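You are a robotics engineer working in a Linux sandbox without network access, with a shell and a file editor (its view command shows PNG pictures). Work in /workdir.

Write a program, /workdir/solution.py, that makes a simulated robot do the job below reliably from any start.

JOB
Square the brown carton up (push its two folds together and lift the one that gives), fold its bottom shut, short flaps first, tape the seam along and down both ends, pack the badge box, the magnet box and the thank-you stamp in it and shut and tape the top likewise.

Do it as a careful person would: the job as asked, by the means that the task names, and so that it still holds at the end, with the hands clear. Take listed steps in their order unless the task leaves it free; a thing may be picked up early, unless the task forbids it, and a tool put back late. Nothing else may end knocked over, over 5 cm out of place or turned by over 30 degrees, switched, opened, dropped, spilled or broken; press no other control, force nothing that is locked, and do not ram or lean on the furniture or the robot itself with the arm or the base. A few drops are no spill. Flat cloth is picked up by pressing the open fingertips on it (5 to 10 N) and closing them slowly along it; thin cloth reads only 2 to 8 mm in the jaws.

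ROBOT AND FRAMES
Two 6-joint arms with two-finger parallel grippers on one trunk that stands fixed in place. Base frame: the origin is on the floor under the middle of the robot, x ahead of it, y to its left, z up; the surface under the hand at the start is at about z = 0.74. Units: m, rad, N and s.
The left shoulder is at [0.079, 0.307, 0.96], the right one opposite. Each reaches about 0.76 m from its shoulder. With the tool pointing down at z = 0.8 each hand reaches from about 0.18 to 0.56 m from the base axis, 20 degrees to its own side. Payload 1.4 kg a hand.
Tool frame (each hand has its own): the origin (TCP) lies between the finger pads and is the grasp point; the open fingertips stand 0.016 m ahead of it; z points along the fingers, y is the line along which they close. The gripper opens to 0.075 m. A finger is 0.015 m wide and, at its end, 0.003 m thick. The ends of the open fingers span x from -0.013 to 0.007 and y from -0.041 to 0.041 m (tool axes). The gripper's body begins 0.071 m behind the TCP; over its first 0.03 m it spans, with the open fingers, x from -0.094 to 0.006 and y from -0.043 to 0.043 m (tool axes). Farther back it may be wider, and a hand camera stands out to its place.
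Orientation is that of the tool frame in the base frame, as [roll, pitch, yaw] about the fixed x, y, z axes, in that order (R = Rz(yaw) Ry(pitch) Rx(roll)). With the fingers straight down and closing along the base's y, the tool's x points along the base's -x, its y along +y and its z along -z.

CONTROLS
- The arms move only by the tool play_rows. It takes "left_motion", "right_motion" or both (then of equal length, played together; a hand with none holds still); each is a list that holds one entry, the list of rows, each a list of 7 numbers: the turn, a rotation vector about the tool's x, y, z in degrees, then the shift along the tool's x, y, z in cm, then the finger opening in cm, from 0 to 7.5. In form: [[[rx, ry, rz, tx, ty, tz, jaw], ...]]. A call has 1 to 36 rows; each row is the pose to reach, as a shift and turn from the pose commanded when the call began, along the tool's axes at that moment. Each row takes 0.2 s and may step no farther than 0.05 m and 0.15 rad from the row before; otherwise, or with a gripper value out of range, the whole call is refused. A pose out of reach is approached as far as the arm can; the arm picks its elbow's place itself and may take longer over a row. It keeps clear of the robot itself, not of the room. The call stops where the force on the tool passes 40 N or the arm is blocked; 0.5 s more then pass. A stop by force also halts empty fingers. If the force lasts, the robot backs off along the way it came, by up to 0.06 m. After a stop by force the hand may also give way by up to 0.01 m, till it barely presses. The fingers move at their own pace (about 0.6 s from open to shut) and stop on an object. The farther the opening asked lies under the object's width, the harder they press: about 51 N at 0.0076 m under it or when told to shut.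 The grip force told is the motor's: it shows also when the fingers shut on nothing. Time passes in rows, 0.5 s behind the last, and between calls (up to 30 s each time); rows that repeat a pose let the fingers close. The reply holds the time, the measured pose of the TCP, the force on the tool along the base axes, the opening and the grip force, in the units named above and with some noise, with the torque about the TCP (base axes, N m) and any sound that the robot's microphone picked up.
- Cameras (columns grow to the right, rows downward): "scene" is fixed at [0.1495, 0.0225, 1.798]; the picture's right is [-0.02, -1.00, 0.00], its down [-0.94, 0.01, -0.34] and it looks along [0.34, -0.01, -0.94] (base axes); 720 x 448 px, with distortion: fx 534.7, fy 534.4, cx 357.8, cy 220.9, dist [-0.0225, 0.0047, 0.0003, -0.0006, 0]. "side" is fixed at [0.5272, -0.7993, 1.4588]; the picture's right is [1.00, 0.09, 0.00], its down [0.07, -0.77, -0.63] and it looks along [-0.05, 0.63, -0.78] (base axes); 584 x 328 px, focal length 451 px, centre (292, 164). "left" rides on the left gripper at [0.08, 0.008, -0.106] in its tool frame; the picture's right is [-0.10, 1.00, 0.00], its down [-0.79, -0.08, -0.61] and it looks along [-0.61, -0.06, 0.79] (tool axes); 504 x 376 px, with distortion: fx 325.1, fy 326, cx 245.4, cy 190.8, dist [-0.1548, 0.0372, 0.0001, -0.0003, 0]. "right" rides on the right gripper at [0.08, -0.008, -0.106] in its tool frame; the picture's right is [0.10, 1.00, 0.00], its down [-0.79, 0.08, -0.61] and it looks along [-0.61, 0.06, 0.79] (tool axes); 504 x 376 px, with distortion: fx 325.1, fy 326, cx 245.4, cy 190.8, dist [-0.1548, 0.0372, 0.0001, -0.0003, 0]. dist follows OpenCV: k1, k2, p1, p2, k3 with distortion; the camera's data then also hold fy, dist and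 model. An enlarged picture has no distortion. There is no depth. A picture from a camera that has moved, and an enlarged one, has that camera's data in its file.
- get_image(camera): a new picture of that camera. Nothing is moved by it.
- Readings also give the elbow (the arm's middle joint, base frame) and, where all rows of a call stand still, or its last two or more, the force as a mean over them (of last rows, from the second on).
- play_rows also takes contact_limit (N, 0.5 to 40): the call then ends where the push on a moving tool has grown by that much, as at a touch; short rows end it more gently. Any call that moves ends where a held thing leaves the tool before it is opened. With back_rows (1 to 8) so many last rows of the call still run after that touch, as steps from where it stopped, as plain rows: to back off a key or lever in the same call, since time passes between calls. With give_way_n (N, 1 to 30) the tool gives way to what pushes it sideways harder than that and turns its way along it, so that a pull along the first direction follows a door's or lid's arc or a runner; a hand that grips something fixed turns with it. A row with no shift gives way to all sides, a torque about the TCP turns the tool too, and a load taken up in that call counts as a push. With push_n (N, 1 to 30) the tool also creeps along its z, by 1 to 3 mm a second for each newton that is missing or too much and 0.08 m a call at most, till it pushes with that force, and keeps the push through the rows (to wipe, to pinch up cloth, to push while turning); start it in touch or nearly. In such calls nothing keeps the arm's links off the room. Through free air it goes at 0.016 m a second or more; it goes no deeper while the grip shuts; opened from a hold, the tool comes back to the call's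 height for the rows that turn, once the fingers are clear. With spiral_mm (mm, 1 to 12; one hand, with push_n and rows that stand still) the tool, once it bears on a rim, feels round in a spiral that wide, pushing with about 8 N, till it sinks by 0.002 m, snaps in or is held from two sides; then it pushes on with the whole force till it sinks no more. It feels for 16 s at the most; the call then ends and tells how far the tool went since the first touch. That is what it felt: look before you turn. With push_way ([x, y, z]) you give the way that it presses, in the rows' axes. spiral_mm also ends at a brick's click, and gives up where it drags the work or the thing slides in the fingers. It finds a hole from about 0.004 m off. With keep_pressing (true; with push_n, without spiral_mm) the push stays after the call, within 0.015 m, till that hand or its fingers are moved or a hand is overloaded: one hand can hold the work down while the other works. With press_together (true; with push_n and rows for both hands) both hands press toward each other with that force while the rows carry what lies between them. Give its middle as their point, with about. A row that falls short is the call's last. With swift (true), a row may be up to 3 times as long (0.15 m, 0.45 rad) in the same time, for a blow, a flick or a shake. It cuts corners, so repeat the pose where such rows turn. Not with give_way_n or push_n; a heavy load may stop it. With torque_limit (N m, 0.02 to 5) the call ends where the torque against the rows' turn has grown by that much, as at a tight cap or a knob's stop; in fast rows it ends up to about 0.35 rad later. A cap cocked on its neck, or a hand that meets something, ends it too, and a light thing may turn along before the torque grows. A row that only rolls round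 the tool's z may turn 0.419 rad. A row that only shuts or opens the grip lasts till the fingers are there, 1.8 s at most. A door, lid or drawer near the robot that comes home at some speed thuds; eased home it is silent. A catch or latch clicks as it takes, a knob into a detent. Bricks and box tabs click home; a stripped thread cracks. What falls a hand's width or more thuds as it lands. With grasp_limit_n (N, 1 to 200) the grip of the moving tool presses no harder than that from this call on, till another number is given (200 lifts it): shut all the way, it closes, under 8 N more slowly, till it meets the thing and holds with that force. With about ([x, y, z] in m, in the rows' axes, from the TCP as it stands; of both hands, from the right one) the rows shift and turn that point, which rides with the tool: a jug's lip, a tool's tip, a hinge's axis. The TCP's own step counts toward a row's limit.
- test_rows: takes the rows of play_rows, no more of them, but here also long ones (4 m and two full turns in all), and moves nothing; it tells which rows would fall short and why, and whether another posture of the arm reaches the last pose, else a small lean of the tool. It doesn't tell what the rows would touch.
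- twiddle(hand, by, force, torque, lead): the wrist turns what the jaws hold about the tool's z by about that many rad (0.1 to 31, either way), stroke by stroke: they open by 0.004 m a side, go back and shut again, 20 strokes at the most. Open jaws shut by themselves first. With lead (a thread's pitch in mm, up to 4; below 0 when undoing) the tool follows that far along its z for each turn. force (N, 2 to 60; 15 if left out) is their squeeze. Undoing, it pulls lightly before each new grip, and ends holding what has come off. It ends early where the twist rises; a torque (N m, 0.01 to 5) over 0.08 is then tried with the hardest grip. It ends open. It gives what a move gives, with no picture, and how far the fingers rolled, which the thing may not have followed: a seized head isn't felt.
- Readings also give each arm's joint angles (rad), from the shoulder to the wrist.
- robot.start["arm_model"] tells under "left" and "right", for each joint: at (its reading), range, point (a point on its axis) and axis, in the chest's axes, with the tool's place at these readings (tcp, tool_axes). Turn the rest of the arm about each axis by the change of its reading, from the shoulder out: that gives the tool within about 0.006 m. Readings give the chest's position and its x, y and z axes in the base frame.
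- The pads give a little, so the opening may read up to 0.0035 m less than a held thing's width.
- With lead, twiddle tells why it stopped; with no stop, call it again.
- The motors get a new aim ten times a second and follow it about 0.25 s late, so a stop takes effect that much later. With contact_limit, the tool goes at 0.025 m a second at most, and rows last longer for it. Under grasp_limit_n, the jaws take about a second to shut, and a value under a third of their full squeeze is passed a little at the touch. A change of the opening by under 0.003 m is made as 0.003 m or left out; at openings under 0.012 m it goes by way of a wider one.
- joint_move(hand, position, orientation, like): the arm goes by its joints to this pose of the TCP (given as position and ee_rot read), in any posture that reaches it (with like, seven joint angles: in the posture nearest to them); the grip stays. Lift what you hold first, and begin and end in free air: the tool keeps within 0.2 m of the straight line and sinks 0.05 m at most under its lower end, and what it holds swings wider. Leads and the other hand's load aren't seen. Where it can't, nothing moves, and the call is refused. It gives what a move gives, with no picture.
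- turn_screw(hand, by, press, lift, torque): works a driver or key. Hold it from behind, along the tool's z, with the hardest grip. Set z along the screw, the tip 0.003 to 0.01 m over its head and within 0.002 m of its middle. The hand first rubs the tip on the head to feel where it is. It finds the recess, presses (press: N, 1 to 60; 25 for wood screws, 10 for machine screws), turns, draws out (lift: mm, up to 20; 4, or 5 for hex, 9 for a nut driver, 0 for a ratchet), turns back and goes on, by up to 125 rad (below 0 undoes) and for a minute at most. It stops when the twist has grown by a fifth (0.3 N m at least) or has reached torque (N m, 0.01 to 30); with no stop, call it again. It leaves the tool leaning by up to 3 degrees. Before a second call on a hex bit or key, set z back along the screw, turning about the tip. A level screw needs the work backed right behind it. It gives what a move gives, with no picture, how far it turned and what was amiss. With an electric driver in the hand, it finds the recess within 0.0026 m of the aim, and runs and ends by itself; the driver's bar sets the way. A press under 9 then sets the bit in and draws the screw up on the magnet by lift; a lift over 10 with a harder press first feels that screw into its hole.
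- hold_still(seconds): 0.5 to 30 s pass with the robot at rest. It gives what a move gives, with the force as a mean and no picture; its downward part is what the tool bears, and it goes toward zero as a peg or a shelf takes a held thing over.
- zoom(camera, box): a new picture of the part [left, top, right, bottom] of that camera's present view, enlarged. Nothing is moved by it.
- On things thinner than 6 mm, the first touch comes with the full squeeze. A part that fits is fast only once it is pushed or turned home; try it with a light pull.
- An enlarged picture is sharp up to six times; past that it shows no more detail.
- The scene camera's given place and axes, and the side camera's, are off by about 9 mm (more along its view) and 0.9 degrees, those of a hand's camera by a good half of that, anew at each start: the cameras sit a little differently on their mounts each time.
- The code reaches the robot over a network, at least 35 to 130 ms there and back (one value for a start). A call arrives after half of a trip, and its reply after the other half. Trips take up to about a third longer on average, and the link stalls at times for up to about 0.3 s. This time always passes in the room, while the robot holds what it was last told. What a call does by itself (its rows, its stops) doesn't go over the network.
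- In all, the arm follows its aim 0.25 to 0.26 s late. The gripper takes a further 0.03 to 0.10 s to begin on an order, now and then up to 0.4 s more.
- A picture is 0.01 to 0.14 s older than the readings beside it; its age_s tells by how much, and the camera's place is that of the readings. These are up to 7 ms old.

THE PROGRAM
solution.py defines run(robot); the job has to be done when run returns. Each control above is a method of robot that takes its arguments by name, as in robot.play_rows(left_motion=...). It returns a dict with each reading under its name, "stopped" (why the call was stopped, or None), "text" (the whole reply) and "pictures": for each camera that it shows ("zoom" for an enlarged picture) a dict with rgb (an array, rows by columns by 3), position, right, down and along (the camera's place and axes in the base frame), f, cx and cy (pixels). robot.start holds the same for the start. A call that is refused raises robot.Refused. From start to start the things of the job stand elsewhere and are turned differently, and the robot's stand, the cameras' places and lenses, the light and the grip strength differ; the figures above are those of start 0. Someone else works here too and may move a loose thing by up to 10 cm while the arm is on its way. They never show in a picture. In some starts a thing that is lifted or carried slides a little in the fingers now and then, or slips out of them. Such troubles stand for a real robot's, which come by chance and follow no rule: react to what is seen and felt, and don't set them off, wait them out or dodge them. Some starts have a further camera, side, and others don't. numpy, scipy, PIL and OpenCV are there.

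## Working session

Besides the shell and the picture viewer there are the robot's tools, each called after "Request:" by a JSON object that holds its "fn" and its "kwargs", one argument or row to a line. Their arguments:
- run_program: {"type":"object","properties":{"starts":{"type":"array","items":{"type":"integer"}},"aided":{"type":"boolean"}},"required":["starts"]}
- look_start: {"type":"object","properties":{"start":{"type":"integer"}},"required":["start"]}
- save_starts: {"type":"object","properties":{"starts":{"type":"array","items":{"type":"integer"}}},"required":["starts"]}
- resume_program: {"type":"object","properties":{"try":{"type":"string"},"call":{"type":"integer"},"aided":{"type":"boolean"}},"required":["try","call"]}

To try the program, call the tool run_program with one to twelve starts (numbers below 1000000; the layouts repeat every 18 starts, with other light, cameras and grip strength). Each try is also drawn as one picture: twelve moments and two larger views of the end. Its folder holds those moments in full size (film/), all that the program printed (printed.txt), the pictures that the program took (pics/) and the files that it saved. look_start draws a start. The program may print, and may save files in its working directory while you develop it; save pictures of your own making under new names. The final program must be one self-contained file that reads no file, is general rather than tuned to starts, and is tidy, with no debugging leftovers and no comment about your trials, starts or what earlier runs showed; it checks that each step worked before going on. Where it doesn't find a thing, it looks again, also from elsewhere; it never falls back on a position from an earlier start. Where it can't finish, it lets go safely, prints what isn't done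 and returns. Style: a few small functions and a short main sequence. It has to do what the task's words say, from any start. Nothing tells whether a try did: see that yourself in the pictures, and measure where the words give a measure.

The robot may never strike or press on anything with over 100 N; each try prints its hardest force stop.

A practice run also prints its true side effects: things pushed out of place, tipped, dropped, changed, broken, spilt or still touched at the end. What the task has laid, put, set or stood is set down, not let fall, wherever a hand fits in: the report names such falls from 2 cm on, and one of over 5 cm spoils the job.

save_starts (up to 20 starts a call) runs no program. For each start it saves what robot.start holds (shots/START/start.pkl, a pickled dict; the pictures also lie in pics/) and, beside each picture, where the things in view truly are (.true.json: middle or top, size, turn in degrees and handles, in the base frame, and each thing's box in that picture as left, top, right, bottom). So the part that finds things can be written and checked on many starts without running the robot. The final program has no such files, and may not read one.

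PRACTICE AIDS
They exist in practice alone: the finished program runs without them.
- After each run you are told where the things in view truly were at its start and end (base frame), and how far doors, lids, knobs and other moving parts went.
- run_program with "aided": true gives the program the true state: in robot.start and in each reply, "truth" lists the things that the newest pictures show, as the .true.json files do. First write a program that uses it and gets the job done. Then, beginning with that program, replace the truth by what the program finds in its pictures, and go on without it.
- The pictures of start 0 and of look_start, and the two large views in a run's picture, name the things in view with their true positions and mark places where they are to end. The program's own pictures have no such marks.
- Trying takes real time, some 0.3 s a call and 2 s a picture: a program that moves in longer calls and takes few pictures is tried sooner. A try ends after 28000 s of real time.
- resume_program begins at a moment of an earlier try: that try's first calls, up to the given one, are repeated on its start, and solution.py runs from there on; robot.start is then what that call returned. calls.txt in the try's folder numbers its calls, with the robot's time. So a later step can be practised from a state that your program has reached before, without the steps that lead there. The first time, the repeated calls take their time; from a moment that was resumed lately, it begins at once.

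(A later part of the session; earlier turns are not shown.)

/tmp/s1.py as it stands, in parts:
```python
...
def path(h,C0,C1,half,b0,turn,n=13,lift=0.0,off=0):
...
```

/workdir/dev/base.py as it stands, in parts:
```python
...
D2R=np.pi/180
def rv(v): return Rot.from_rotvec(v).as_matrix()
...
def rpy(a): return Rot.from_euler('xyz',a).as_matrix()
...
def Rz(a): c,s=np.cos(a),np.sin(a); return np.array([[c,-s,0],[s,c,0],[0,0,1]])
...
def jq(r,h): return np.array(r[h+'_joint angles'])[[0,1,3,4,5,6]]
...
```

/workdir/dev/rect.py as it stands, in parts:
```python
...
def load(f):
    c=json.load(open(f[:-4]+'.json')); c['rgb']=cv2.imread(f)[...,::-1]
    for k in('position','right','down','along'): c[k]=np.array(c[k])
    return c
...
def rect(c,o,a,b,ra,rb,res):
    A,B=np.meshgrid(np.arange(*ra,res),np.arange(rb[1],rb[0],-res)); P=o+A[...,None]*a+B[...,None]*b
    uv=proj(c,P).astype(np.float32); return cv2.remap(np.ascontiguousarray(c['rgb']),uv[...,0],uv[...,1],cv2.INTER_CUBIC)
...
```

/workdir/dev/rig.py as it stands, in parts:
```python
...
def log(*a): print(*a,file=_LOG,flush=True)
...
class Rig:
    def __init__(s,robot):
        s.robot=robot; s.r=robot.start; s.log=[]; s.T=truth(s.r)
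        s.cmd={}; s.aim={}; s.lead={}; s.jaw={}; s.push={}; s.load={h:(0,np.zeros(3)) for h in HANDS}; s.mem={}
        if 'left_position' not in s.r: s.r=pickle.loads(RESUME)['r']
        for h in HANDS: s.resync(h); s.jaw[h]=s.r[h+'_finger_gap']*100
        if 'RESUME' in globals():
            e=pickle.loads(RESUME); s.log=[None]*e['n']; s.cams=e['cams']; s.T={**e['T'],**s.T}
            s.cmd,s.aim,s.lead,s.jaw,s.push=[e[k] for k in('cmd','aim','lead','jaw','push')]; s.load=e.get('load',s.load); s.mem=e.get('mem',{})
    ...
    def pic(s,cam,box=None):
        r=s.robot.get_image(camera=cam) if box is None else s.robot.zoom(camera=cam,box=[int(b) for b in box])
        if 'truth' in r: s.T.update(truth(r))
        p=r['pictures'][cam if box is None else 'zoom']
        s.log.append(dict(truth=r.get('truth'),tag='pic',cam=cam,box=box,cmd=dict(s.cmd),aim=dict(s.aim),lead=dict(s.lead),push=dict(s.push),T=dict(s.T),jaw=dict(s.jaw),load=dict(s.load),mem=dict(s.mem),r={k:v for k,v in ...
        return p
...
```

Request:
{"fn": "run_program", "kwargs": {
  "starts": [1,2,5],
  "aided": true
}}

```text
start 1: the program ran to its end; ended at 109 s after 129 calls; force stops 0; side effects: none; picture: runs/052_start1/film.png
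truly, at the start (base frame, m): brown carton middle [0.357, -0.127, 0.742], turned -89.0 degrees; badge box middle [0.262, 0.081, 0.755], turned 151.0 degrees; brown carton inside top [0.312, -0.127, 0.818], turned -89.0 degrees; magnet box middle [0.373, 0.115, 0.757], turned -135.0 degrees; thank-you stamp middle [0.578, -0.041, 0.752], turned -154.0 degrees; brown carton back wall middle [0.358, -0.277, 0.751], turned to 178.0 degrees (shut 90.0, open 0.0); brown carton back bottom flap middle [0.269, -0.277, 0.751], turned to 0.0 degrees (shut 90.0, open 0.0); brown carton front bottom flap middle [0.268, -0.128, 0.742], turned to 0.0 degrees (shut 90.0, open 0.0); brown carton left wall middle [0.356, -0.092, 0.748], turned to 2.0 degrees (shut 90.0, open 0.0); brown carton back top flap middle [0.447, -0.276, 0.751], turned to 0.0 degrees (shut 90.0, open 0.0); brown carton left bottom flap middle [0.271, -0.092, 0.748], turned to 0.0 degrees (shut 90.0, open 0.0); brown carton front top flap middle [0.445, -0.126, 0.742], turned to 0.0 degrees (shut 90.0, open 0.0); brown carton left top flap middle [0.441, -0.091, 0.748], turned to 0.0 degrees (shut 90.0, open 0.0); teal tape gun middle [0.479, -0.595, 0.769], turned 20.0 degrees
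truly, at the end (base frame, m): brown carton middle [0.357, -0.127, 0.742], turned -89.0 degrees; badge box middle [0.262, 0.081, 0.755], turned 151.0 degrees; brown carton inside top [0.312, -0.127, 0.818], turned -89.0 degrees; magnet box middle [0.373, 0.115, 0.757], turned -135.0 degrees; thank-you stamp middle [0.578, -0.041, 0.752], turned -154.0 degrees; brown carton back bottom flap middle [0.269, -0.277, 0.751], turned to 0.0 degrees (shut 90.0, open 0.0); brown carton back wall middle [0.358, -0.277, 0.751], turned to 178.0 degrees (shut 90.0, open 0.0); brown carton back top flap middle [0.447, -0.276, 0.751], turned to 0.0 degrees (shut 90.0, open 0.0); brown carton front bottom flap middle [0.268, -0.128, 0.742], turned to 0.0 degrees (shut 90.0, open 0.0); teal tape gun middle [0.479, -0.595, 0.769], turned 20.0 degrees; brown carton left bottom flap middle [0.271, -0.092, 0.748], turned to 0.0 degrees (shut 90.0, open 0.0); brown carton left wall middle [0.356, -0.092, 0.748], turned to 2.0 degrees (shut 90.0, open 0.0); brown carton front top flap middle [0.445, -0.126, 0.742], turned to 0.0 degrees (shut 90.0, open 0.0); brown carton left top flap middle [0.441, -0.091, 0.748], turned to 0.0 degrees (shut 90.0, open 0.0)
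truly, parts that move: brown carton back wall turns from 90 (shut) to 0 (open) degrees: 178 at the start, 178 to 178 on the way, 178 at the end; brown carton back bottom flap turns from 90 (shut) to 0 (open) degrees: 0 at the start, 0 to 0 on the way, 0 at the end; brown carton front bottom flap turns from 90 (shut) to 0 (open) degrees: 0 at the start, 0 to 0 on the way, 0 at the end; brown carton left wall turns from 90 (shut) to 0 (open) degrees: 2 at the start, 2 to 2 on the way, 2 at the end; brown carton back top flap turns from 90 (shut) to 0 (open) degrees: 0 at the start, 0 to 0 on the way, 0 at the end; brown carton left bottom flap turns from 90 (shut) to 0 (open) degrees: 0 at the start, 0 to 0 on the way, 0 at the end; brown carton front top flap turns from 90 (shut) to 0 (open) degrees: 0 at the start, 0 to 0 on the way, 0 at the end; brown carton left top flap turns from 90 (shut) to 0 (open) degrees: 0 at the start, 0 to 0 on the way, 0 at the end

start 2: the program ran to its end; ended at 117 s after 129 calls; force stops 0; side effects: none; picture: runs/052_start2/film.png
truly, at the start (base frame, m): brown carton middle [0.365, -0.061, 0.742], turned -92.0 degrees; badge box middle [0.228, 0.263, 0.755], turned -136.0 degrees; brown carton inside top [0.321, -0.06, 0.818], turned -92.0 degrees; magnet box middle [0.398, 0.148, 0.757], turned -85.0 degrees; thank-you stamp middle [0.436, 0.236, 0.752], turned -2.0 degrees; brown carton left bottom flap middle [0.282, -0.023, 0.748], turned to 0.0 degrees (shut 90.0, open 0.0); brown carton front bottom flap middle [0.276, -0.058, 0.742], turned to 0.0 degrees (shut 90.0, open 0.0); brown carton left wall middle [0.366, -0.026, 0.748], turned to 2.0 degrees (shut 90.0, open 0.0); brown carton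 back bottom flap middle [0.271, -0.208, 0.751], turned to 0.0 degrees (shut 90.0, open 0.0); brown carton back wall middle [0.359, -0.211, 0.751], turned to 178.0 degrees (shut 90.0, open 0.0); brown carton left top flap middle [0.451, -0.029, 0.748], turned to 0.0 degrees (shut 90.0, open 0.0); brown carton front top flap middle [0.454, -0.065, 0.742], turned to 0.0 degrees (shut 90.0, open 0.0); brown carton right bottom flap middle [0.273, -0.243, 0.744], turned to -0.0 degrees (shut 90.0, open 0.0); brown carton right wall middle [0.358, -0.246, 0.744], turned to 2.0 degrees (shut 90.0, open 0.0); brown carton back top flap middle [0.448, -0.215, 0.751], turned to 0.0 degrees (shut 90.0, open 0.0); leaflet middle [0.718, -0.132, 0.873], turned -77.0 degrees
truly, at the end (base frame, m): brown carton middle [0.365, -0.061, 0.742], turned -92.0 degrees; badge box middle [0.228, 0.263, 0.755], turned -136.0 degrees; brown carton inside top [0.321, -0.06, 0.818], turned -92.0 degrees; magnet box middle [0.398, 0.148, 0.757], turned -85.0 degrees; thank-you stamp middle [0.436, 0.236, 0.752], turned -2.0 degrees; brown carton right bottom flap middle [0.273, -0.243, 0.744], turned to -0.0 degrees (shut 90.0, open 0.0); brown carton right wall middle [0.358, -0.246, 0.744], turned to 2.0 degrees (shut 90.0, open 0.0); brown carton back bottom flap middle [0.271, -0.208, 0.751], turned to 0.0 degrees (shut 90.0, open 0.0); brown carton back wall middle [0.359, -0.211, 0.751], turned to 178.0 degrees (shut 90.0, open 0.0); teal tape gun middle [0.449, -0.498, 0.769], turned 11.0 degrees; brown carton right top flap middle [0.443, -0.249, 0.744], turned to -0.0 degrees (shut 90.0, open 0.0); brown carton back top flap middle [0.448, -0.215, 0.751], turned to 0.0 degrees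 (shut 90.0, open 0.0); brown carton front bottom flap middle [0.276, -0.058, 0.742], turned to 0.0 degrees (shut 90.0, open 0.0)
truly, parts that move: brown carton left bottom flap turns from 90 (shut) to 0 (open) degrees: 0 at the start, 0 to 0 on the way, 0 at the end; brown carton front bottom flap turns from 90 (shut) to 0 (open) degrees: 0 at the start, 0 to 0 on the way, 0 at the end; brown carton left wall turns from 90 (shut) to 0 (open) degrees: 2 at the start, 2 to 2 on the way, 2 at the end; brown carton back bottom flap turns from 90 (shut) to 0 (open) degrees: 0 at the start, 0 to 0 on the way, 0 at the end; brown carton back wall turns from 90 (shut) to 0 (open) degrees: 178 at the start, 178 to 178 on the way, 178 at the end; brown carton left top flap turns from 90 (shut) to 0 (open) degrees: 0 at the start, 0 to 0 on the way, 0 at the end; brown carton front top flap turns from 90 (shut) to 0 (open) degrees: 0 at the start, 0 to 0 on the way, 0 at the end; brown carton right bottom flap turns from 90 (shut) to 0 (open) degrees: -0 at the start, -0 to -0 on the way, -0 at the end

start 5: the program ran to its end; ended at 115 s after 129 calls; force stops 0; side effects: none; picture: runs/052_start5/film.png
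truly, at the start (base frame, m): badge box middle [0.568, 0.063, 0.755], turned -179.0 degrees; brown carton inside top [0.39, -0.209, 0.818], turned -117.0 degrees; magnet box middle [0.428, 0.013, 0.757], turned 23.0 degrees; thank-you stamp middle [0.595, -0.097, 0.752], turned -149.0 degrees; brown carton back wall middle [0.362, -0.363, 0.751], turned to 178.0 degrees (shut 90.0, open 0.0); brown carton back bottom flap middle [0.283, -0.323, 0.751], turned to 0.0 degrees (shut 90.0, open 0.0); brown carton right wall middle [0.346, -0.395, 0.744], turned to 2.0 degrees (shut 90.0, open 0.0); brown carton right bottom flap middle [0.27, -0.356, 0.744], turned to -0.0 degrees (shut 90.0, open 0.0); brown carton back top flap middle [0.441, -0.403, 0.751], turned to 0.0 degrees (shut 90.0, open 0.0); brown carton right top flap middle [0.421, -0.433, 0.744], turned to -0.0 degrees (shut 90.0, open 0.0); brown carton front bottom flap middle [0.35, -0.189, 0.742], turned to 0.0 degrees (shut 90.0, open 0.0); brown carton left wall middle [0.446, -0.198, 0.748], turned to 2.0 degrees (shut 90.0, open 0.0); brown carton left bottom flap middle [0.37, -0.16, 0.748], turned to 0.0 degrees (shut 90.0, open 0.0); brown carton front top flap middle [0.509, -0.27, 0.742], turned to 0.0 degrees (shut 90.0, open 0.0); brown carton left top flap middle [0.521, -0.237, 0.748], turned to 0.0 degrees (shut 90.0, open 0.0); teal tape gun middle [0.556, -0.662, 0.769], turned 19.0 degrees
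truly, at the end (base frame, m): brown carton middle [0.43, -0.23, 0.742], turned -117.0 degrees; badge box middle [0.568, 0.063, 0.755], turned -179.0 degrees; brown carton inside top [0.39, -0.209, 0.818], turned -117.0 degrees; magnet box middle [0.428, 0.013, 0.757], turned 23.0 degrees; thank-you stamp middle [0.595, -0.097, 0.752], turned -149.0 degrees; brown carton back bottom flap middle [0.283, -0.323, 0.751], turned to 0.0 degrees (shut 90.0, open 0.0); brown carton back wall middle [0.362, -0.363, 0.751], turned to 178.0 degrees (shut 90.0, open 0.0); brown carton right bottom flap middle [0.27, -0.356, 0.744], turned to -0.0 degrees (shut 90.0, open 0.0); brown carton right wall middle [0.346, -0.395, 0.744], turned to 2.0 degrees (shut 90.0, open 0.0); brown carton back top flap middle [0.441, -0.403, 0.751], turned to 0.0 degrees (shut 90.0, open 0.0); brown carton right top flap middle [0.421, -0.433, 0.744], turned to -0.0 degrees (shut 90.0, open 0.0); brown carton front bottom flap middle [0.35, -0.189, 0.742], turned to 0.0 degrees (shut 90.0, open 0.0); brown carton left bottom flap middle [0.37, -0.16, 0.748], turned to 0.0 degrees (shut 90.0, open 0.0); brown carton left wall middle [0.446, -0.198, 0.748], turned to 2.0 degrees (shut 90.0, open 0.0); brown carton front top flap middle [0.509, -0.27, 0.742], turned to 0.0 degrees (shut 90.0, open 0.0); brown carton left top flap middle [0.521, -0.237, 0.748], turned to 0.0 degrees (shut 90.0, open 0.0)
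truly, parts that move: brown carton back wall turns from 90 (shut) to 0 (open) degrees: 178 at the start, 178 to 178 on the way, 178 at the end; brown carton back bottom flap turns from 90 (shut) to 0 (open) degrees: 0 at the start, 0 to 0 on the way, 0 at the end; brown carton right wall turns from 90 (shut) to 0 (open) degrees: 2 at the start, 2 to 2 on the way, 2 at the end; brown carton right bottom flap turns from 90 (shut) to 0 (open) degrees: -0 at the start, -0 to -0 on the way, -0 at the end; brown carton back top flap turns from 90 (shut) to 0 (open) degrees: 0 at the start, 0 to 0 on the way, 0 at the end; brown carton right top flap turns from 90 (shut) to 0 (open) degrees: -0 at the start, -0 to -0 on the way, -0 at the end; brown carton front bottom flap turns from 90 (shut) to 0 (open) degrees: 0 at the start, 0 to 0 on the way, 0 at the end; brown carton left wall turns from 90 (shut) to 0 (open) degrees: 2 at the start, 2 to 2 on the way, 2 at the end
```

```bash
cd /workdir; ls runs | tail -3; ./m.py -k zoom,left,right -t 3 -c 5 -w 300
```

```text
052_start1
052_start2
052_start5
runs/052_start1 14 (1500, 594)
```

View /workdir/v/m.png

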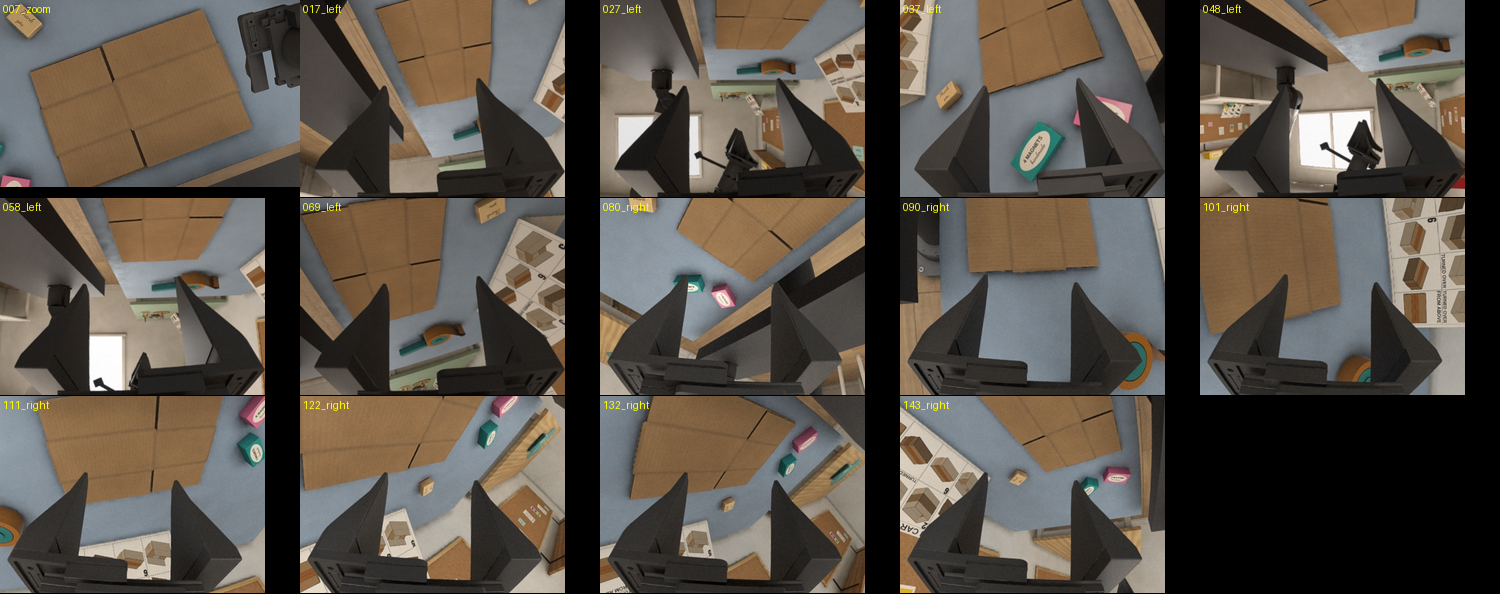

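```bash
cd /workdir; cat > /tmp/t.py <<'E'
exec(open('dev/base.py').read())
def show(T,c,yaw):
    R=Rz(yaw*D2R)
    for k,t in sorted(T.items()):
        if k.startswith('c'):
            f=lambda p:np.round(R.T@(np.array(p)-c)*1000,1)
            print(k,{a:(f(b).tolist() if a in('centre','pivot','top') else np.round(R.T@b,2).tolist() if a=='axis' else [f(x).tolist() for x in b] if a=='handles' else b) for a,b in t.items() if a not in('name','box','shut','open','kind')})
L=pickle.load(open('runs/052_start2/log.pkl','rb')); T=L[-1]['T']; show(T,np.array(T['c']['centre'])*[1,1,0]+[0,0,0.74],T['c']['yaw'])
L=pickle.load(open('runs/043_start1/log.pkl','rb')); T=[e for e in L if e][3]['T']; print(); show(T,np.array(T['c']['centre'])*[1,1,0]+[0,0,0.74],T['c']['yaw'])
E
python3 /tmp/t.py; ./m.py -r 52 -i 0 -k zoom -c 1 -w 1200
```

```text
c {'centre': [0.0, 0.0, 2.0], 'size': [0.22, 0.101, 0.004], 'yaw': -92.0, 'tilt': 0, 'foot_top_z': [0.74, 0.743]}
c back bottom flap {'centre': [150.2, -88.8, 11.0], 'handles': [[185.3, -118.6, 11.0]], 'moves': 'turns', 'axis': [1.0, -0.01, 0.0], 'pivot': [149.9, -50.8, 11.0], 'now': 0.0, 'shut_open': [90.0, 0.0]}
c back top flap {'centre': [151.0, 88.3, 11.0], 'handles': [[151.0, 118.3, 11.0]], 'moves': 'turns', 'axis': [-1.0, 0.01, 0.0], 'pivot': [150.3, 50.3, 11.0], 'now': 0.0, 'shut_open': [90.0, 0.0]}
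c back wall {'centre': [150.1, -0.8, 11.0], 'moves': 'turns', 'axis': [-0.01, -1.0, 0.0], 'pivot': [260.2, -0.9, 9.0], 'now': 178.0, 'shut_open': [90.0, 0.0]}
c front bottom flap {'centre': [0.1, -89.1, 2.0], 'handles': [[-35.9, -118.3, 2.0]], 'moves': 'turns', 'axis': [-1.0, 0.01, 0.0], 'pivot': [-0.2, -51.0, 2.0], 'now': 0.0, 'shut_open': [90.0, 0.0]}
c front top flap {'centre': [0.9, 89.1, 2.0], 'handles': [[0.8, 119.1, 2.0]], 'moves': 'turns', 'axis': [1.0, -0.01, 0.0], 'pivot': [0.2, 51.0, 2.0], 'now': 0.0, 'shut_open': [90.0, 0.0]}
c inside {'top': [0.5, -44.0, 78.0], 'size': [0.208, 0.138], 'yaw': -92.0}
c left bottom flap {'centre': [-35.1, -84.3, 8.0], 'handles': [[-11.0, -114.5, 9.0]], 'moves': 'turns', 'axis': [1.0, -0.01, 0.03], 'pivot': [-34.4, -46.2, 8.0], 'now': 0.0, 'shut_open': [90.0, 0.0]}
c left top flap {'centre': [-35.0, 84.8, 8.0], 'handles': [[-34.0, 114.9, 8.0]], 'moves': 'turns', 'axis': [-1.0, 0.01, -0.03], 'pivot': [-34.7, 46.8, 8.0], 'now': 0.0, 'shut_open': [90.0, 0.0]}
c left wall {'centre': [-35.0, -0.2, 8.0], 'moves': 'turns', 'axis': [-0.01, -1.0, 0.0], 'pivot': [40.0, 0.4, 9.0], 'now': 2.0, 'shut_open': [90.0, 0.0]}
c right bottom flap {'centre': [185.1, -85.6, 4.0], 'handles': [[161.1, -115.4, 4.0]], 'moves': 'turns', 'axis': [-1.0, 0.01, -0.03], 'pivot': [185.8, -47.5, 4.0], 'now': -0.0, 'shut_open': [90.0, 0.0]}
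c right top flap {'centre': [185.2, 84.5, 4.0], 'handles': [[186.1, 114.6, 4.0]], 'moves': 'turns', 'axis': [1.0, -0.01, 0.03], 'pivot': [185.5, 46.5, 4.0], 'now': -0.0, 'shut_open': [90.0, 0.0]}
c right wall {'centre': [185.1, -0.5, 4.0], 'moves': 'turns', 'axis': [-0.01, -1.0, 0.0], 'pivot': [110.1, -0.2, 3.0], 'now': 2.0, 'shut_open': [90.0, 0.0]}

c {'centre': [0.0, 0.0, 2.0], 'size': [0.22, 0.101, 0.004], 'yaw': -82.0, 'tilt': 0, 'foot_top_z': [0.74, 0.743]}
c back bottom flap {'centre': [18.9, -88.5, 154.0], 'handles': [[54.0, -118.7, 154.0]], 'moves': 'turns', 'axis': [1.0, 0.0, 0.0], 'pivot': [19.1, -51.2, 154.0], 'now': 0.0, 'shut_open': [90.0, 0.0]}
c back top flap {'centre': [19.6, 89.1, 154.0], 'handles': [[19.7, 118.4, 154.0]], 'moves': 'turns', 'axis': [-1.0, -0.0, 0.0], 'pivot': [19.3, 50.8, 154.0], 'now': 0.0, 'shut_open': [90.0, 0.0]}
c back wall {'centre': [19.2, 0.3, 154.0], 'moves': 'turns', 'axis': [0.0, -1.0, 0.0], 'pivot': [129.3, 0.0, 152.0], 'now': 97.2, 'shut_open': [90.0, 0.0]}
c front bottom flap {'centre': [-0.4, -88.8, 2.0], 'handles': [[-35.8, -118.2, 2.0]], 'moves': 'turns', 'axis': [-1.0, -0.0, 0.0], 'pivot': [-0.0, -50.5, 2.0], 'now': 0.3, 'shut_open': [90.0, 0.0]}
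c front top flap {'centre': [0.4, 88.8, 2.0], 'handles': [[0.6, 119.1, 2.0]], 'moves': 'turns', 'axis': [1.0, 0.0, 0.0], 'pivot': [0.0, 50.5, 2.0], 'now': 0.0, 'shut_open': [90.0, 0.0]}
c inside {'top': [-0.2, -44.4, 78.0], 'size': [0.208, 0.138], 'yaw': -82.0}
c left bottom flap {'centre': [-102.8, -84.5, 78.0], 'handles': [[-99.9, -114.2, 102.0]], 'moves': 'turns', 'axis': [0.12, 0.0, 0.99], 'pivot': [-102.4, -46.2, 78.0], 'now': -0.0, 'shut_open': [90.0, 0.0]}
c left top flap {'centre': [-102.2, 85.0, 78.0], 'handles': [[-101.9, 115.3, 78.0]], 'moves': 'turns', 'axis': [-0.12, -0.0, -0.99], 'pivot': [-102.5, 46.7, 78.0], 'now': 0.3, 'shut_open': [90.0, 0.0]}
c left wall {'centre': [-102.0, 0.2, 78.0], 'moves': 'turns', 'axis': [0.0, -1.0, 0.0], 'pivot': [-90.8, 0.6, 153.0], 'now': 82.8, 'shut_open': [90.0, 0.0]}
c right bottom flap {'centre': [121.3, -85.7, 78.0], 'handles': [[118.2, -114.6, 54.0]], 'moves': 'turns', 'axis': [-0.12, -0.0, -0.99], 'pivot': [121.6, -47.4, 78.0], 'now': -0.0, 'shut_open': [90.0, 0.0]}
c right top flap {'centre': [122.0, 84.8, 78.0], 'handles': [[122.1, 114.1, 78.0]], 'moves': 'turns', 'axis': [0.12, 0.0, 0.99], 'pivot': [121.7, 46.5, 78.0], 'now': -0.0, 'shut_open': [90.0, 0.0]}
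c right wall {'centre': [121.2, 0.1, 78.0], 'moves': 'turns', 'axis': [0.0, -1.0, 0.0], 'pivot': [110.0, -0.3, 3.0], 'now': 82.8, 'shut_open': [90.0, 0.0]}
runs/052_start5 1 (1200, 792)
```

View /workdir/v/m.png

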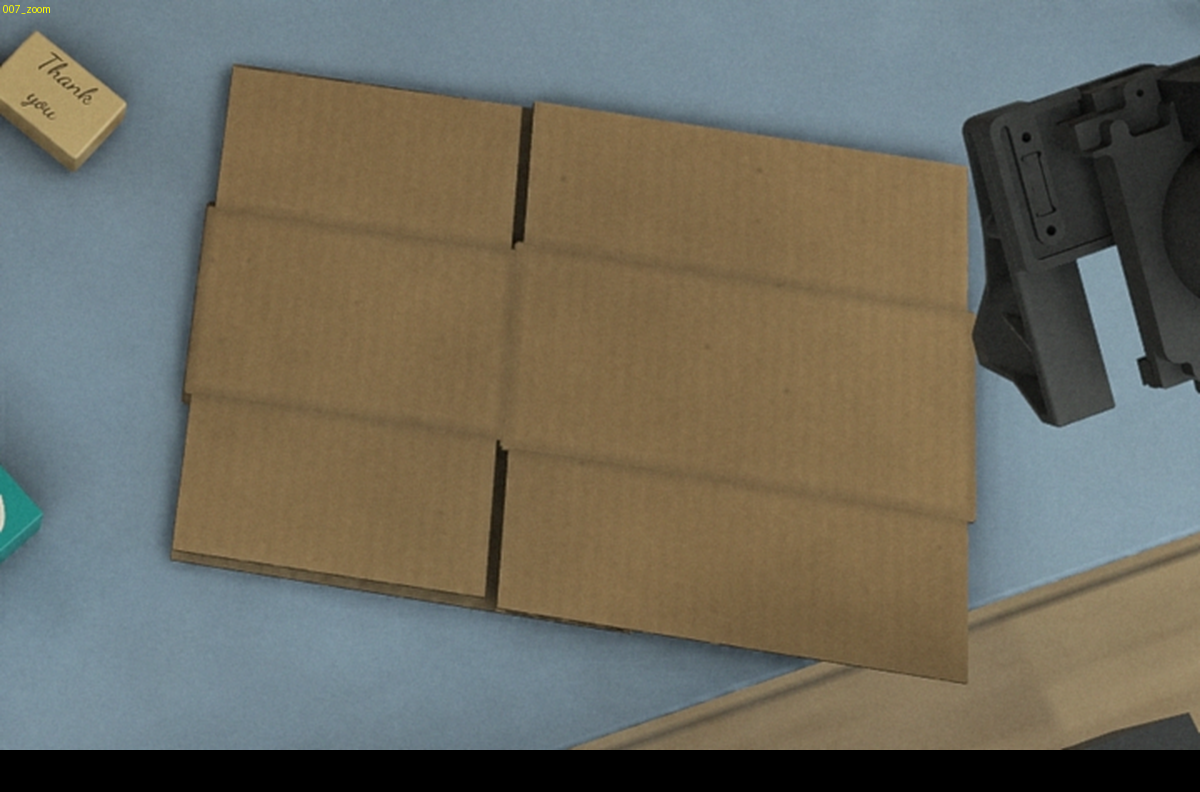

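```bash
cd /workdir; cat > /tmp/t.py <<'E'
exec(open('dev/base.py').read()); exec(open('dev/rect.py').read())
rows=[]
for s in range(18):
    c=load(f'shots/{s}/pics/000_scene.png'); im=cv2.GaussianBlur(c['rgb'].astype(np.float32),(0,0),1)+4
    k=np.log(im[...,0]/im[...,2]); g=np.log(im[...,1]/np.sqrt(im[...,0]*im[...,2])); L=im.mean(2)
    H=np.histogram2d(g.ravel(),k.ravel(),bins=(100,200),range=((-0.5,0.5),(-0.8,1.2)))[0]
    H=np.log1p(H); H=(255*H/H.max()).astype(np.uint8); H=cv2.resize(cv2.applyColorMap(H,cv2.COLORMAP_INFERNO),(300,150)); H[::3,120]=255; H[75,::3]=255; cv2.putText(H,str(s),(3,14),0,0.5,(255,255,255))
    K=cv2.applyColorMap(np.clip((k+0.6)/1.5*255,0,255).astype(np.uint8),cv2.COLORMAP_TURBO)
    rows.append(np.vstack([H,cv2.resize(K,(300,187))]))
cv2.imwrite('v/m.png',cv2.resize(np.vstack([np.hstack(rows[i:i+6]) for i in(0,6,12)]),None,fx=0.85,fy=0.85,interpolation=cv2.INTER_AREA))
E
python3 /tmp/t.py
```

```text
(no output)
```

View /workdir/v/m.png

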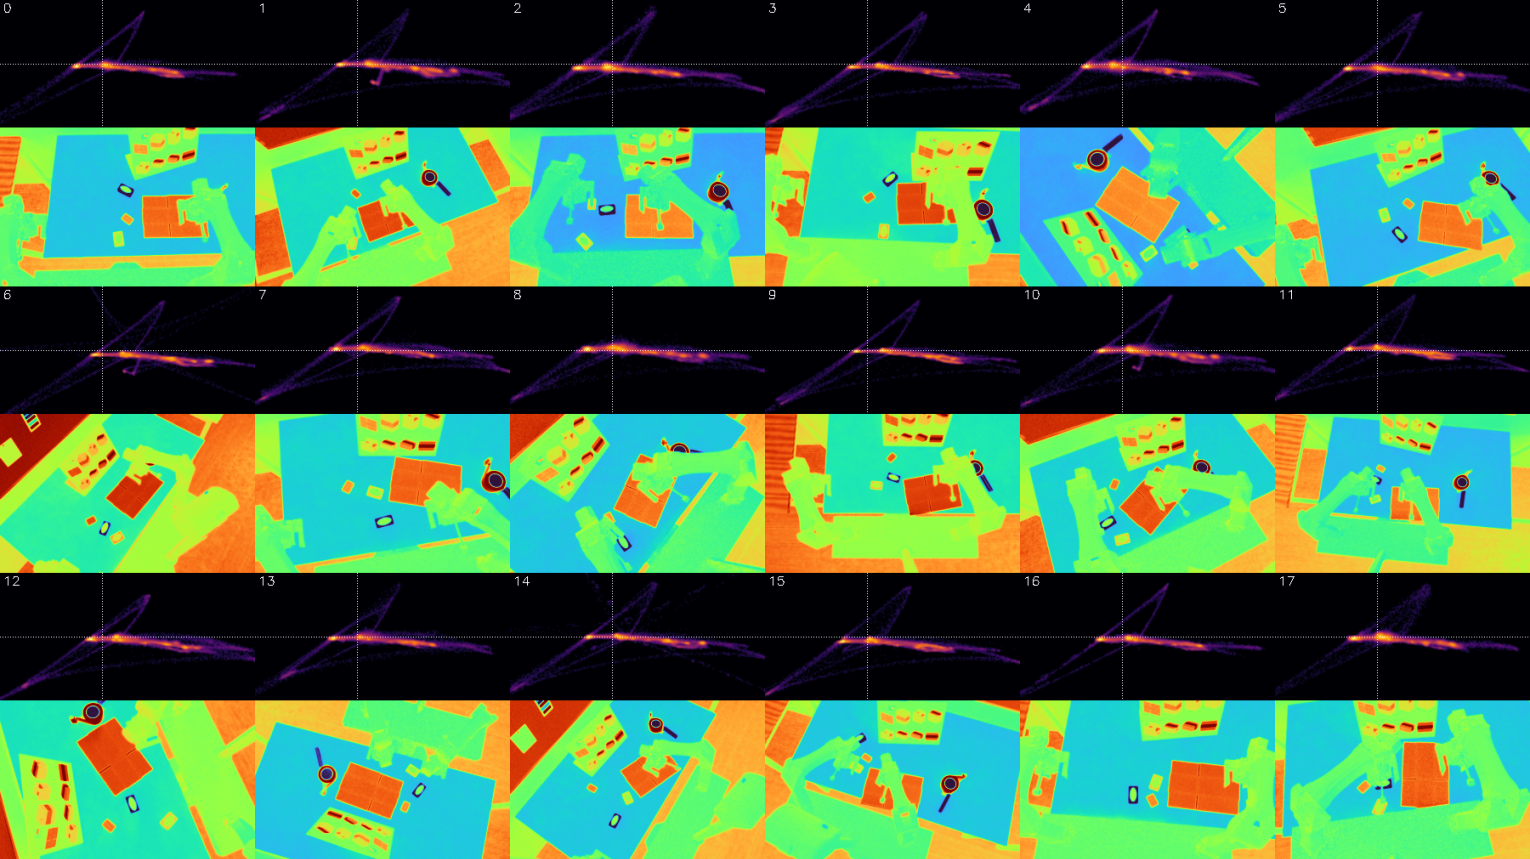

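```bash
cd /workdir; cat > dev/see.py <<'E'
import cv2
TOP=0.74
CUBE=np.array([[i,j,k] for i in(-1,1) for j in(-1,1) for k in(-1,1)])/2
EDGES=np.array([(a,a|b) for a in range(8) for b in(1,2,4) if not a&b])
def cuboid(c,R,size): return np.asarray(c)+(CUBE*size)@R.T
def carton(c,R,theta=np.pi/2,bottom=(0,0,0,0),top=(0,0,0,0)):
    """R columns: long way, across (front to back), bottom to top. flaps: +x short, -x short, +y long, -y long"""
    e=np.array([np.cos(theta),np.sin(theta),0]); out=[]; flaps=[]
    for k,(mid,d,n,w,h) in enumerate(((0.11*X,e,np.cross(e,Z),0.15,0.094),(-0.11*X,e,np.cross(Z,e),0.15,0.094),(0.075*e,X,Y,0.22,0.101),(-0.075*e,X,-Y,0.22,0.101))):
        mid=mid+0.00175*n; out.append(cuboid(mid,np.column_stack([d,n,Z]),(w,0.0035,h)))
        for s,a in((-1,bottom[k]),(1,top[k])):
            f=s*Z*np.cos(a)-n*np.sin(a); flaps.append(cuboid(mid+s*h/2*Z+0.038*f,np.column_stack([d,np.cross(f,d),f]),(w-0.007,0.0035,0.075)))
    return np.asarray(c)+np.array(out+flaps)@R.T
def lying(x,y,yaw,theta,**k):
    """yaw: direction from bottom to top"""
    a=Rz(yaw)@X; return carton((x,y,TOP+0.0035+0.075*np.sin(theta)),np.column_stack([np.cross(a,Z),Z,-a])*[1,1,-1],theta,**k)
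class View:
    def __init__(s,pic,table=None):
        rgb=pic['rgb']; s.K=np.array([[pic['f'],0,pic['cx']],[0,pic.get('fy',pic['f']),pic['cy']],[0,0,1]])
        if pic.get('dist') is not None: rgb=cv2.undistort(rgb,s.K,np.array(pic['dist'],float))
        s.rgb=rgb; s.p=np.array(pic['position'],float); U,_,V=np.linalg.svd(np.column_stack([pic['right'],pic['down'],pic['along']])); s.R=U@V
        im=cv2.GaussianBlur(rgb.astype(np.float32),(0,0),0.8)+4; s.light=im.mean(2)
        s.warm=np.log(im[...,0]/im[...,2]); s.green=np.log(im[...,1]/np.sqrt(im[...,0]*im[...,2]))
        if table is None:
            ok=(s.light>50)&(np.abs(s.green)<0.1)&(s.warm>-0.6); low=np.percentile(s.warm[ok],3); ok&=s.warm<low+0.09
            table=np.median(s.warm[ok]),np.median(s.green[ok])
        s.table=table; s.warm-=table[0]; s.green-=table[1]
    def project(s,P,pose=None):
        p,R=pose or(s.p,s.R); d=(P-p)@R; return d[...,:2]/np.maximum(d[...,2:],0.01)*s.K[[0,1],[0,1]]+s.K[:2,2]
    def sample(s,im,uv):
        uv=uv.astype(np.float32); return cv2.remap(im,uv[...,0],uv[...,1],cv2.INTER_LINEAR,borderValue=np.nan if im.dtype==np.float32 else 0)
    def masks(s):
        s.bare=np.clip((0.15-s.warm)/0.06,0,1)*np.clip((s.warm+0.25)/0.1,0,1)*(np.abs(s.green)<0.1)*np.float32(1)
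        s.card=np.clip((s.warm-0.5)/0.15,0,1)*(np.abs(s.green)<0.15)*np.float32(1); return s
def silhouette(v,B,pose=None,gap=0.007):
    """points (box, corner, corner, share) on the outline of the boxes and their outward normals in the picture"""
    uv=v.project(B,pose); H,W=v.warm.shape; mask=np.zeros((2*H,2*W),np.uint8)
    for q in uv: cv2.fillConvexPoly(mask,cv2.convexHull(np.clip((q*2+0.5)*16,-2e6,2e6).astype(np.int32)),1,shift=4)
    n=np.ceil(np.linalg.norm(B[:,EDGES[:,0]]-B[:,EDGES[:,1]],axis=2)/gap-0.6).astype(int).ravel(); k=np.repeat(np.arange(n.size),n)
    t=(np.arange(k.size)-np.repeat(np.cumsum(n)-n,n)+0.5)/n[k]; b,(i,j)=k//12,EDGES[k%12].T
    p=v.project(B[b,i]+t[:,None]*(B[b,j]-B[b,i]),pose); d=uv[b,j]-uv[b,i]; N=d[:,::-1]*[1,-1]/(np.linalg.norm(d,axis=1)[:,None]+1e-9)
    N*=np.sign(((p-uv[b].mean(1))*N).sum(1))[:,None]
    def inside(o): q=np.round((p+o*N)*2+0.5).astype(int); return mask[np.clip(q[:,1],0,2*H-1),np.clip(q[:,0],0,2*W-1)]>0
    rim=np.einsum('nkc,nc->nk',uv[b]-p[:,None],N).max(1)<0.05
    ok=rim&~inside(1.0)&~inside(4)&(p>3).all(1)&(p<[W-4,H-4]).all(1)
    return (b[ok],i[ok],j[ok],t[ok]),p[ok],N[ok]
def find_edges(v,p,N,reach,inner):
    t=np.arange(-int(reach)-4,int(reach)+5.); uv=p[:,None]+t[:,None]*N[:,None]
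    a,b=(np.nan_to_num(v.sample(m,uv)) for m in(inner,v.bare))
    sc=np.minimum((a[:,:-8]+a[:,1:-7]+a[:,2:-6])/3,(b[:,6:-2]+b[:,7:-1]+b[:,8:])/3)
    k=np.argmax(sc-0.15*np.abs(t[4:-4])/reach,1); r=np.arange(len(p)); ok=sc[r,k]>0.55
    w=(a-b)[r[:,None],k[:,None]+np.arange(9)]
    return t[4:-4][k]+w.sum(1)/2,ok
def fit(views,model,x,sigma,reaches=(0.03,0.02,0.012,0.006,0.004,0.003),inner=lambda v:v.card):
    """model(x) -> boxes, camera poses"""
    x0=np.array(x,float); x=x0.copy(); sigma=np.array(sigma,float)
    for reach in reaches:
        B,poses=model(x); found=[]; total=0
        for v,pose in zip(views,poses):
            px=np.linalg.norm(B.mean((0,1))-(pose or(v.p,))[0])/v.K[0,0]; idx,p,N=silhouette(v,B,pose); total+=len(p)
            off,ok=find_edges(v,p,N,max(3,reach/px),inner(v)) if len(p) else(np.zeros(0),np.zeros(0,bool))
            found.append(([a[ok] for a in idx],(p+off[:,None]*N)[ok],N[ok],px))
        def miss(x):
            B,poses=model(x)
            return np.concatenate([((v.project(B[b,i]+t[:,None]*(B[b,j]-B[b,i]),pose)-q)*N).sum(1)*px for v,pose,((b,i,j,t),q,N,px) in zip(views,poses,found)])
        r=miss(x); J=np.column_stack([(miss(x+1e-3*d)-r)/1e-3 for d in np.diag(sigma)]); dx=np.zeros(len(x))
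        for scale in np.geomspace(reach,reach/4,5):
            e=r+J@dx; w=1/(1+(e/scale)**2)**2/max(reach/3,0.002)**2; A=J.T@(w[:,None]*J)
            dx=np.linalg.solve(A+np.eye(len(x)),-J.T@(w*r)-(x-x0)/sigma)
        x=x+dx*sigma
    good=np.abs(r+J@dx)<0.002
    return dict(x=x,info=A/sigma/sigma[:,None],sd=sigma*np.sqrt(np.diag(np.linalg.inv(A+np.eye(len(x))))),good=good.sum(),found=len(r),total=total,rms=np.sqrt(np.mean((r+J@dx)[good]**2)) if good.any() else 1,pts=[f[1] for f in found])
E
cat > dev/off.py <<'E'
exec(open('dev/base.py').read()); exec(open('dev/see.py').read())
import glob,os
def loadpic(f):
    c=json.load(open(f[:-4]+'.json')); c['rgb']=np.ascontiguousarray(cv2.imread(f)[...,::-1]); return c
def runpics(d):
    """(pic, log entry) pairs"""
    L=[e for e in pickle.load(open(d+'/log.pkl','rb')) if e and e['tag']=='pic']
    fs=sorted([f for f in glob.glob(d+'/pics/*.png') if not os.path.basename(f).startswith('000')],key=lambda f:int(os.path.basename(f).split('_')[0]))
    out=[]; k=len(fs)
    for e in L[::-1]:
        want='zoom' if e['box'] is not None else e['cam']; k-=1
        while k>=0 and not fs[k].endswith(want+'.png'): k-=1
        out.append((fs[k],e))
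    return out[::-1]
def draw(v,B,pose=None,pts=None,scale=1):
    im=cv2.resize(v.rgb,None,fx=scale,fy=scale)
    for q in silhouette(v,B,pose)[1]: cv2.circle(im,tuple(np.round((q+0.5)*scale-0.5).astype(int).tolist()),1,(255,0,0),-1)
    if pts is not None:
        for q in pts: cv2.circle(im,tuple(np.round((q+0.5)*scale-0.5).astype(int).tolist()),1,(0,255,0),-1)
    return im
def sheet(ims,cols,w,out='v/m.png'):
    h=int(w*0.7); S=np.zeros((h*((len(ims)+cols-1)//cols),w*cols,3),np.uint8)
    for i,im in enumerate(ims):
        k=min(w/im.shape[1],h/im.shape[0]); im=cv2.resize(im,None,fx=k,fy=k,interpolation=cv2.INTER_AREA)[:h,:w]; S[i//cols*h:i//cols*h+im.shape[0],i%cols*w:i%cols*w+im.shape[1]]=im
    cv2.imwrite(out,S[...,::-1])
def true_flat(T):
    P=[];Q=[]
    for k,q in(('c',(-0.075,0)),('c back wall',(0.075,0)),('c left wall',(-0.11,0)),('c back top flap',(0.075,0.0888)),('c back bottom flap',(0.075,-0.0888)),('c front top flap',(-0.075,0.0888)),('c front bottom flap',(-0.075,-0.0888)),('c left top flap',(-0.11,0.085)),('c left bottom flap',(-0.11,-0.085))):
        if k in T: P.append(T[k]['centre'][:2]); Q.append((q[1],-q[0]))
    P=np.array(P);Q=np.array(Q); zp=(P-P.mean(0))@[1,1j]; zq=(Q-Q.mean(0))@[1,1j]; yaw=np.angle((zp*zq.conj()).sum())
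    return (*(P.mean(0)-Rz(yaw)[:2,:2]@Q.mean(0)),yaw)
E
cat > dev/t_cal.py <<'E'
exec(open('dev/off.py').read())
res=[]; ims=[]
for st in(1,2,5):
    P=runpics(f'runs/052_start{st}'); T=P[-1][1]['T']; c=true_flat(T); B=lying(*c,2*D2R)
    items=np.array([cuboid(T[n]['centre'],Rz(T[n]['yaw']*D2R),np.array(T[n]['size'])-0.001) for n in('badge box','magnet box','thank-you stamp')]); B=np.concatenate([B,items])
    for f,e in P[2:]:
        h=e['cam']; v=View(loadpic(f)).masks(); tcp=np.array(e['r'][h+'_position'])
        v.card=np.maximum(v.card,np.clip((np.abs(v.green)-0.12)/0.1,0,1))
        model=lambda x:(B,[(tcp+x[:3]+rv(x[3:])@(v.p-tcp),rv(x[3:])@v.R)])
        F=fit([v],model,np.zeros(6),[0.012]*3+[0.06]*3,(0.05,0.04,0.03,0.02,0.012,0.006,0.004,0.003))
        x=F['x']; R=rpy(e['r'][h+'_ee_rot']); res.append(dict(st=st,h=h,q=jq(e['r'],h),p=tcp,R=R,cmd=e['cmd'][h],**F))
        if st==1: print(h[0],np.round(x[:3]*1000),np.round(x[3:]/D2R,1),'tool',np.round(R.T@x[:3]*1000),np.round(R.T@x[3:]/D2R,1),'sd',np.round(F['sd'][:3]*1000),np.round(F['sd'][3:]/D2R,1),F['good'],F['found'],F['total'],round(F['rms']*1000,2))
        if st==1: ims.append(draw(v,B,model(x)[1][0],F['pts'][0]))
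pickle.dump(res,open('/tmp/cal.pkl','wb')); sheet(ims[::4],4,380)
E
time python3 dev/t_cal.py
```

```text
Traceback (most recent call last):
  File "/workdir/dev/t_cal.py", line 7, in <module>
    h=e['cam']; v=View(loadpic(f)).masks(); tcp=np.array(e['r'][h+'_position'])
                                                         ~~~~~~^^^^^^^^^^^^^^^
KeyError: 'scene_position'

real	0m0.491s
user	0m0.523s
sys	0m0.092s
```

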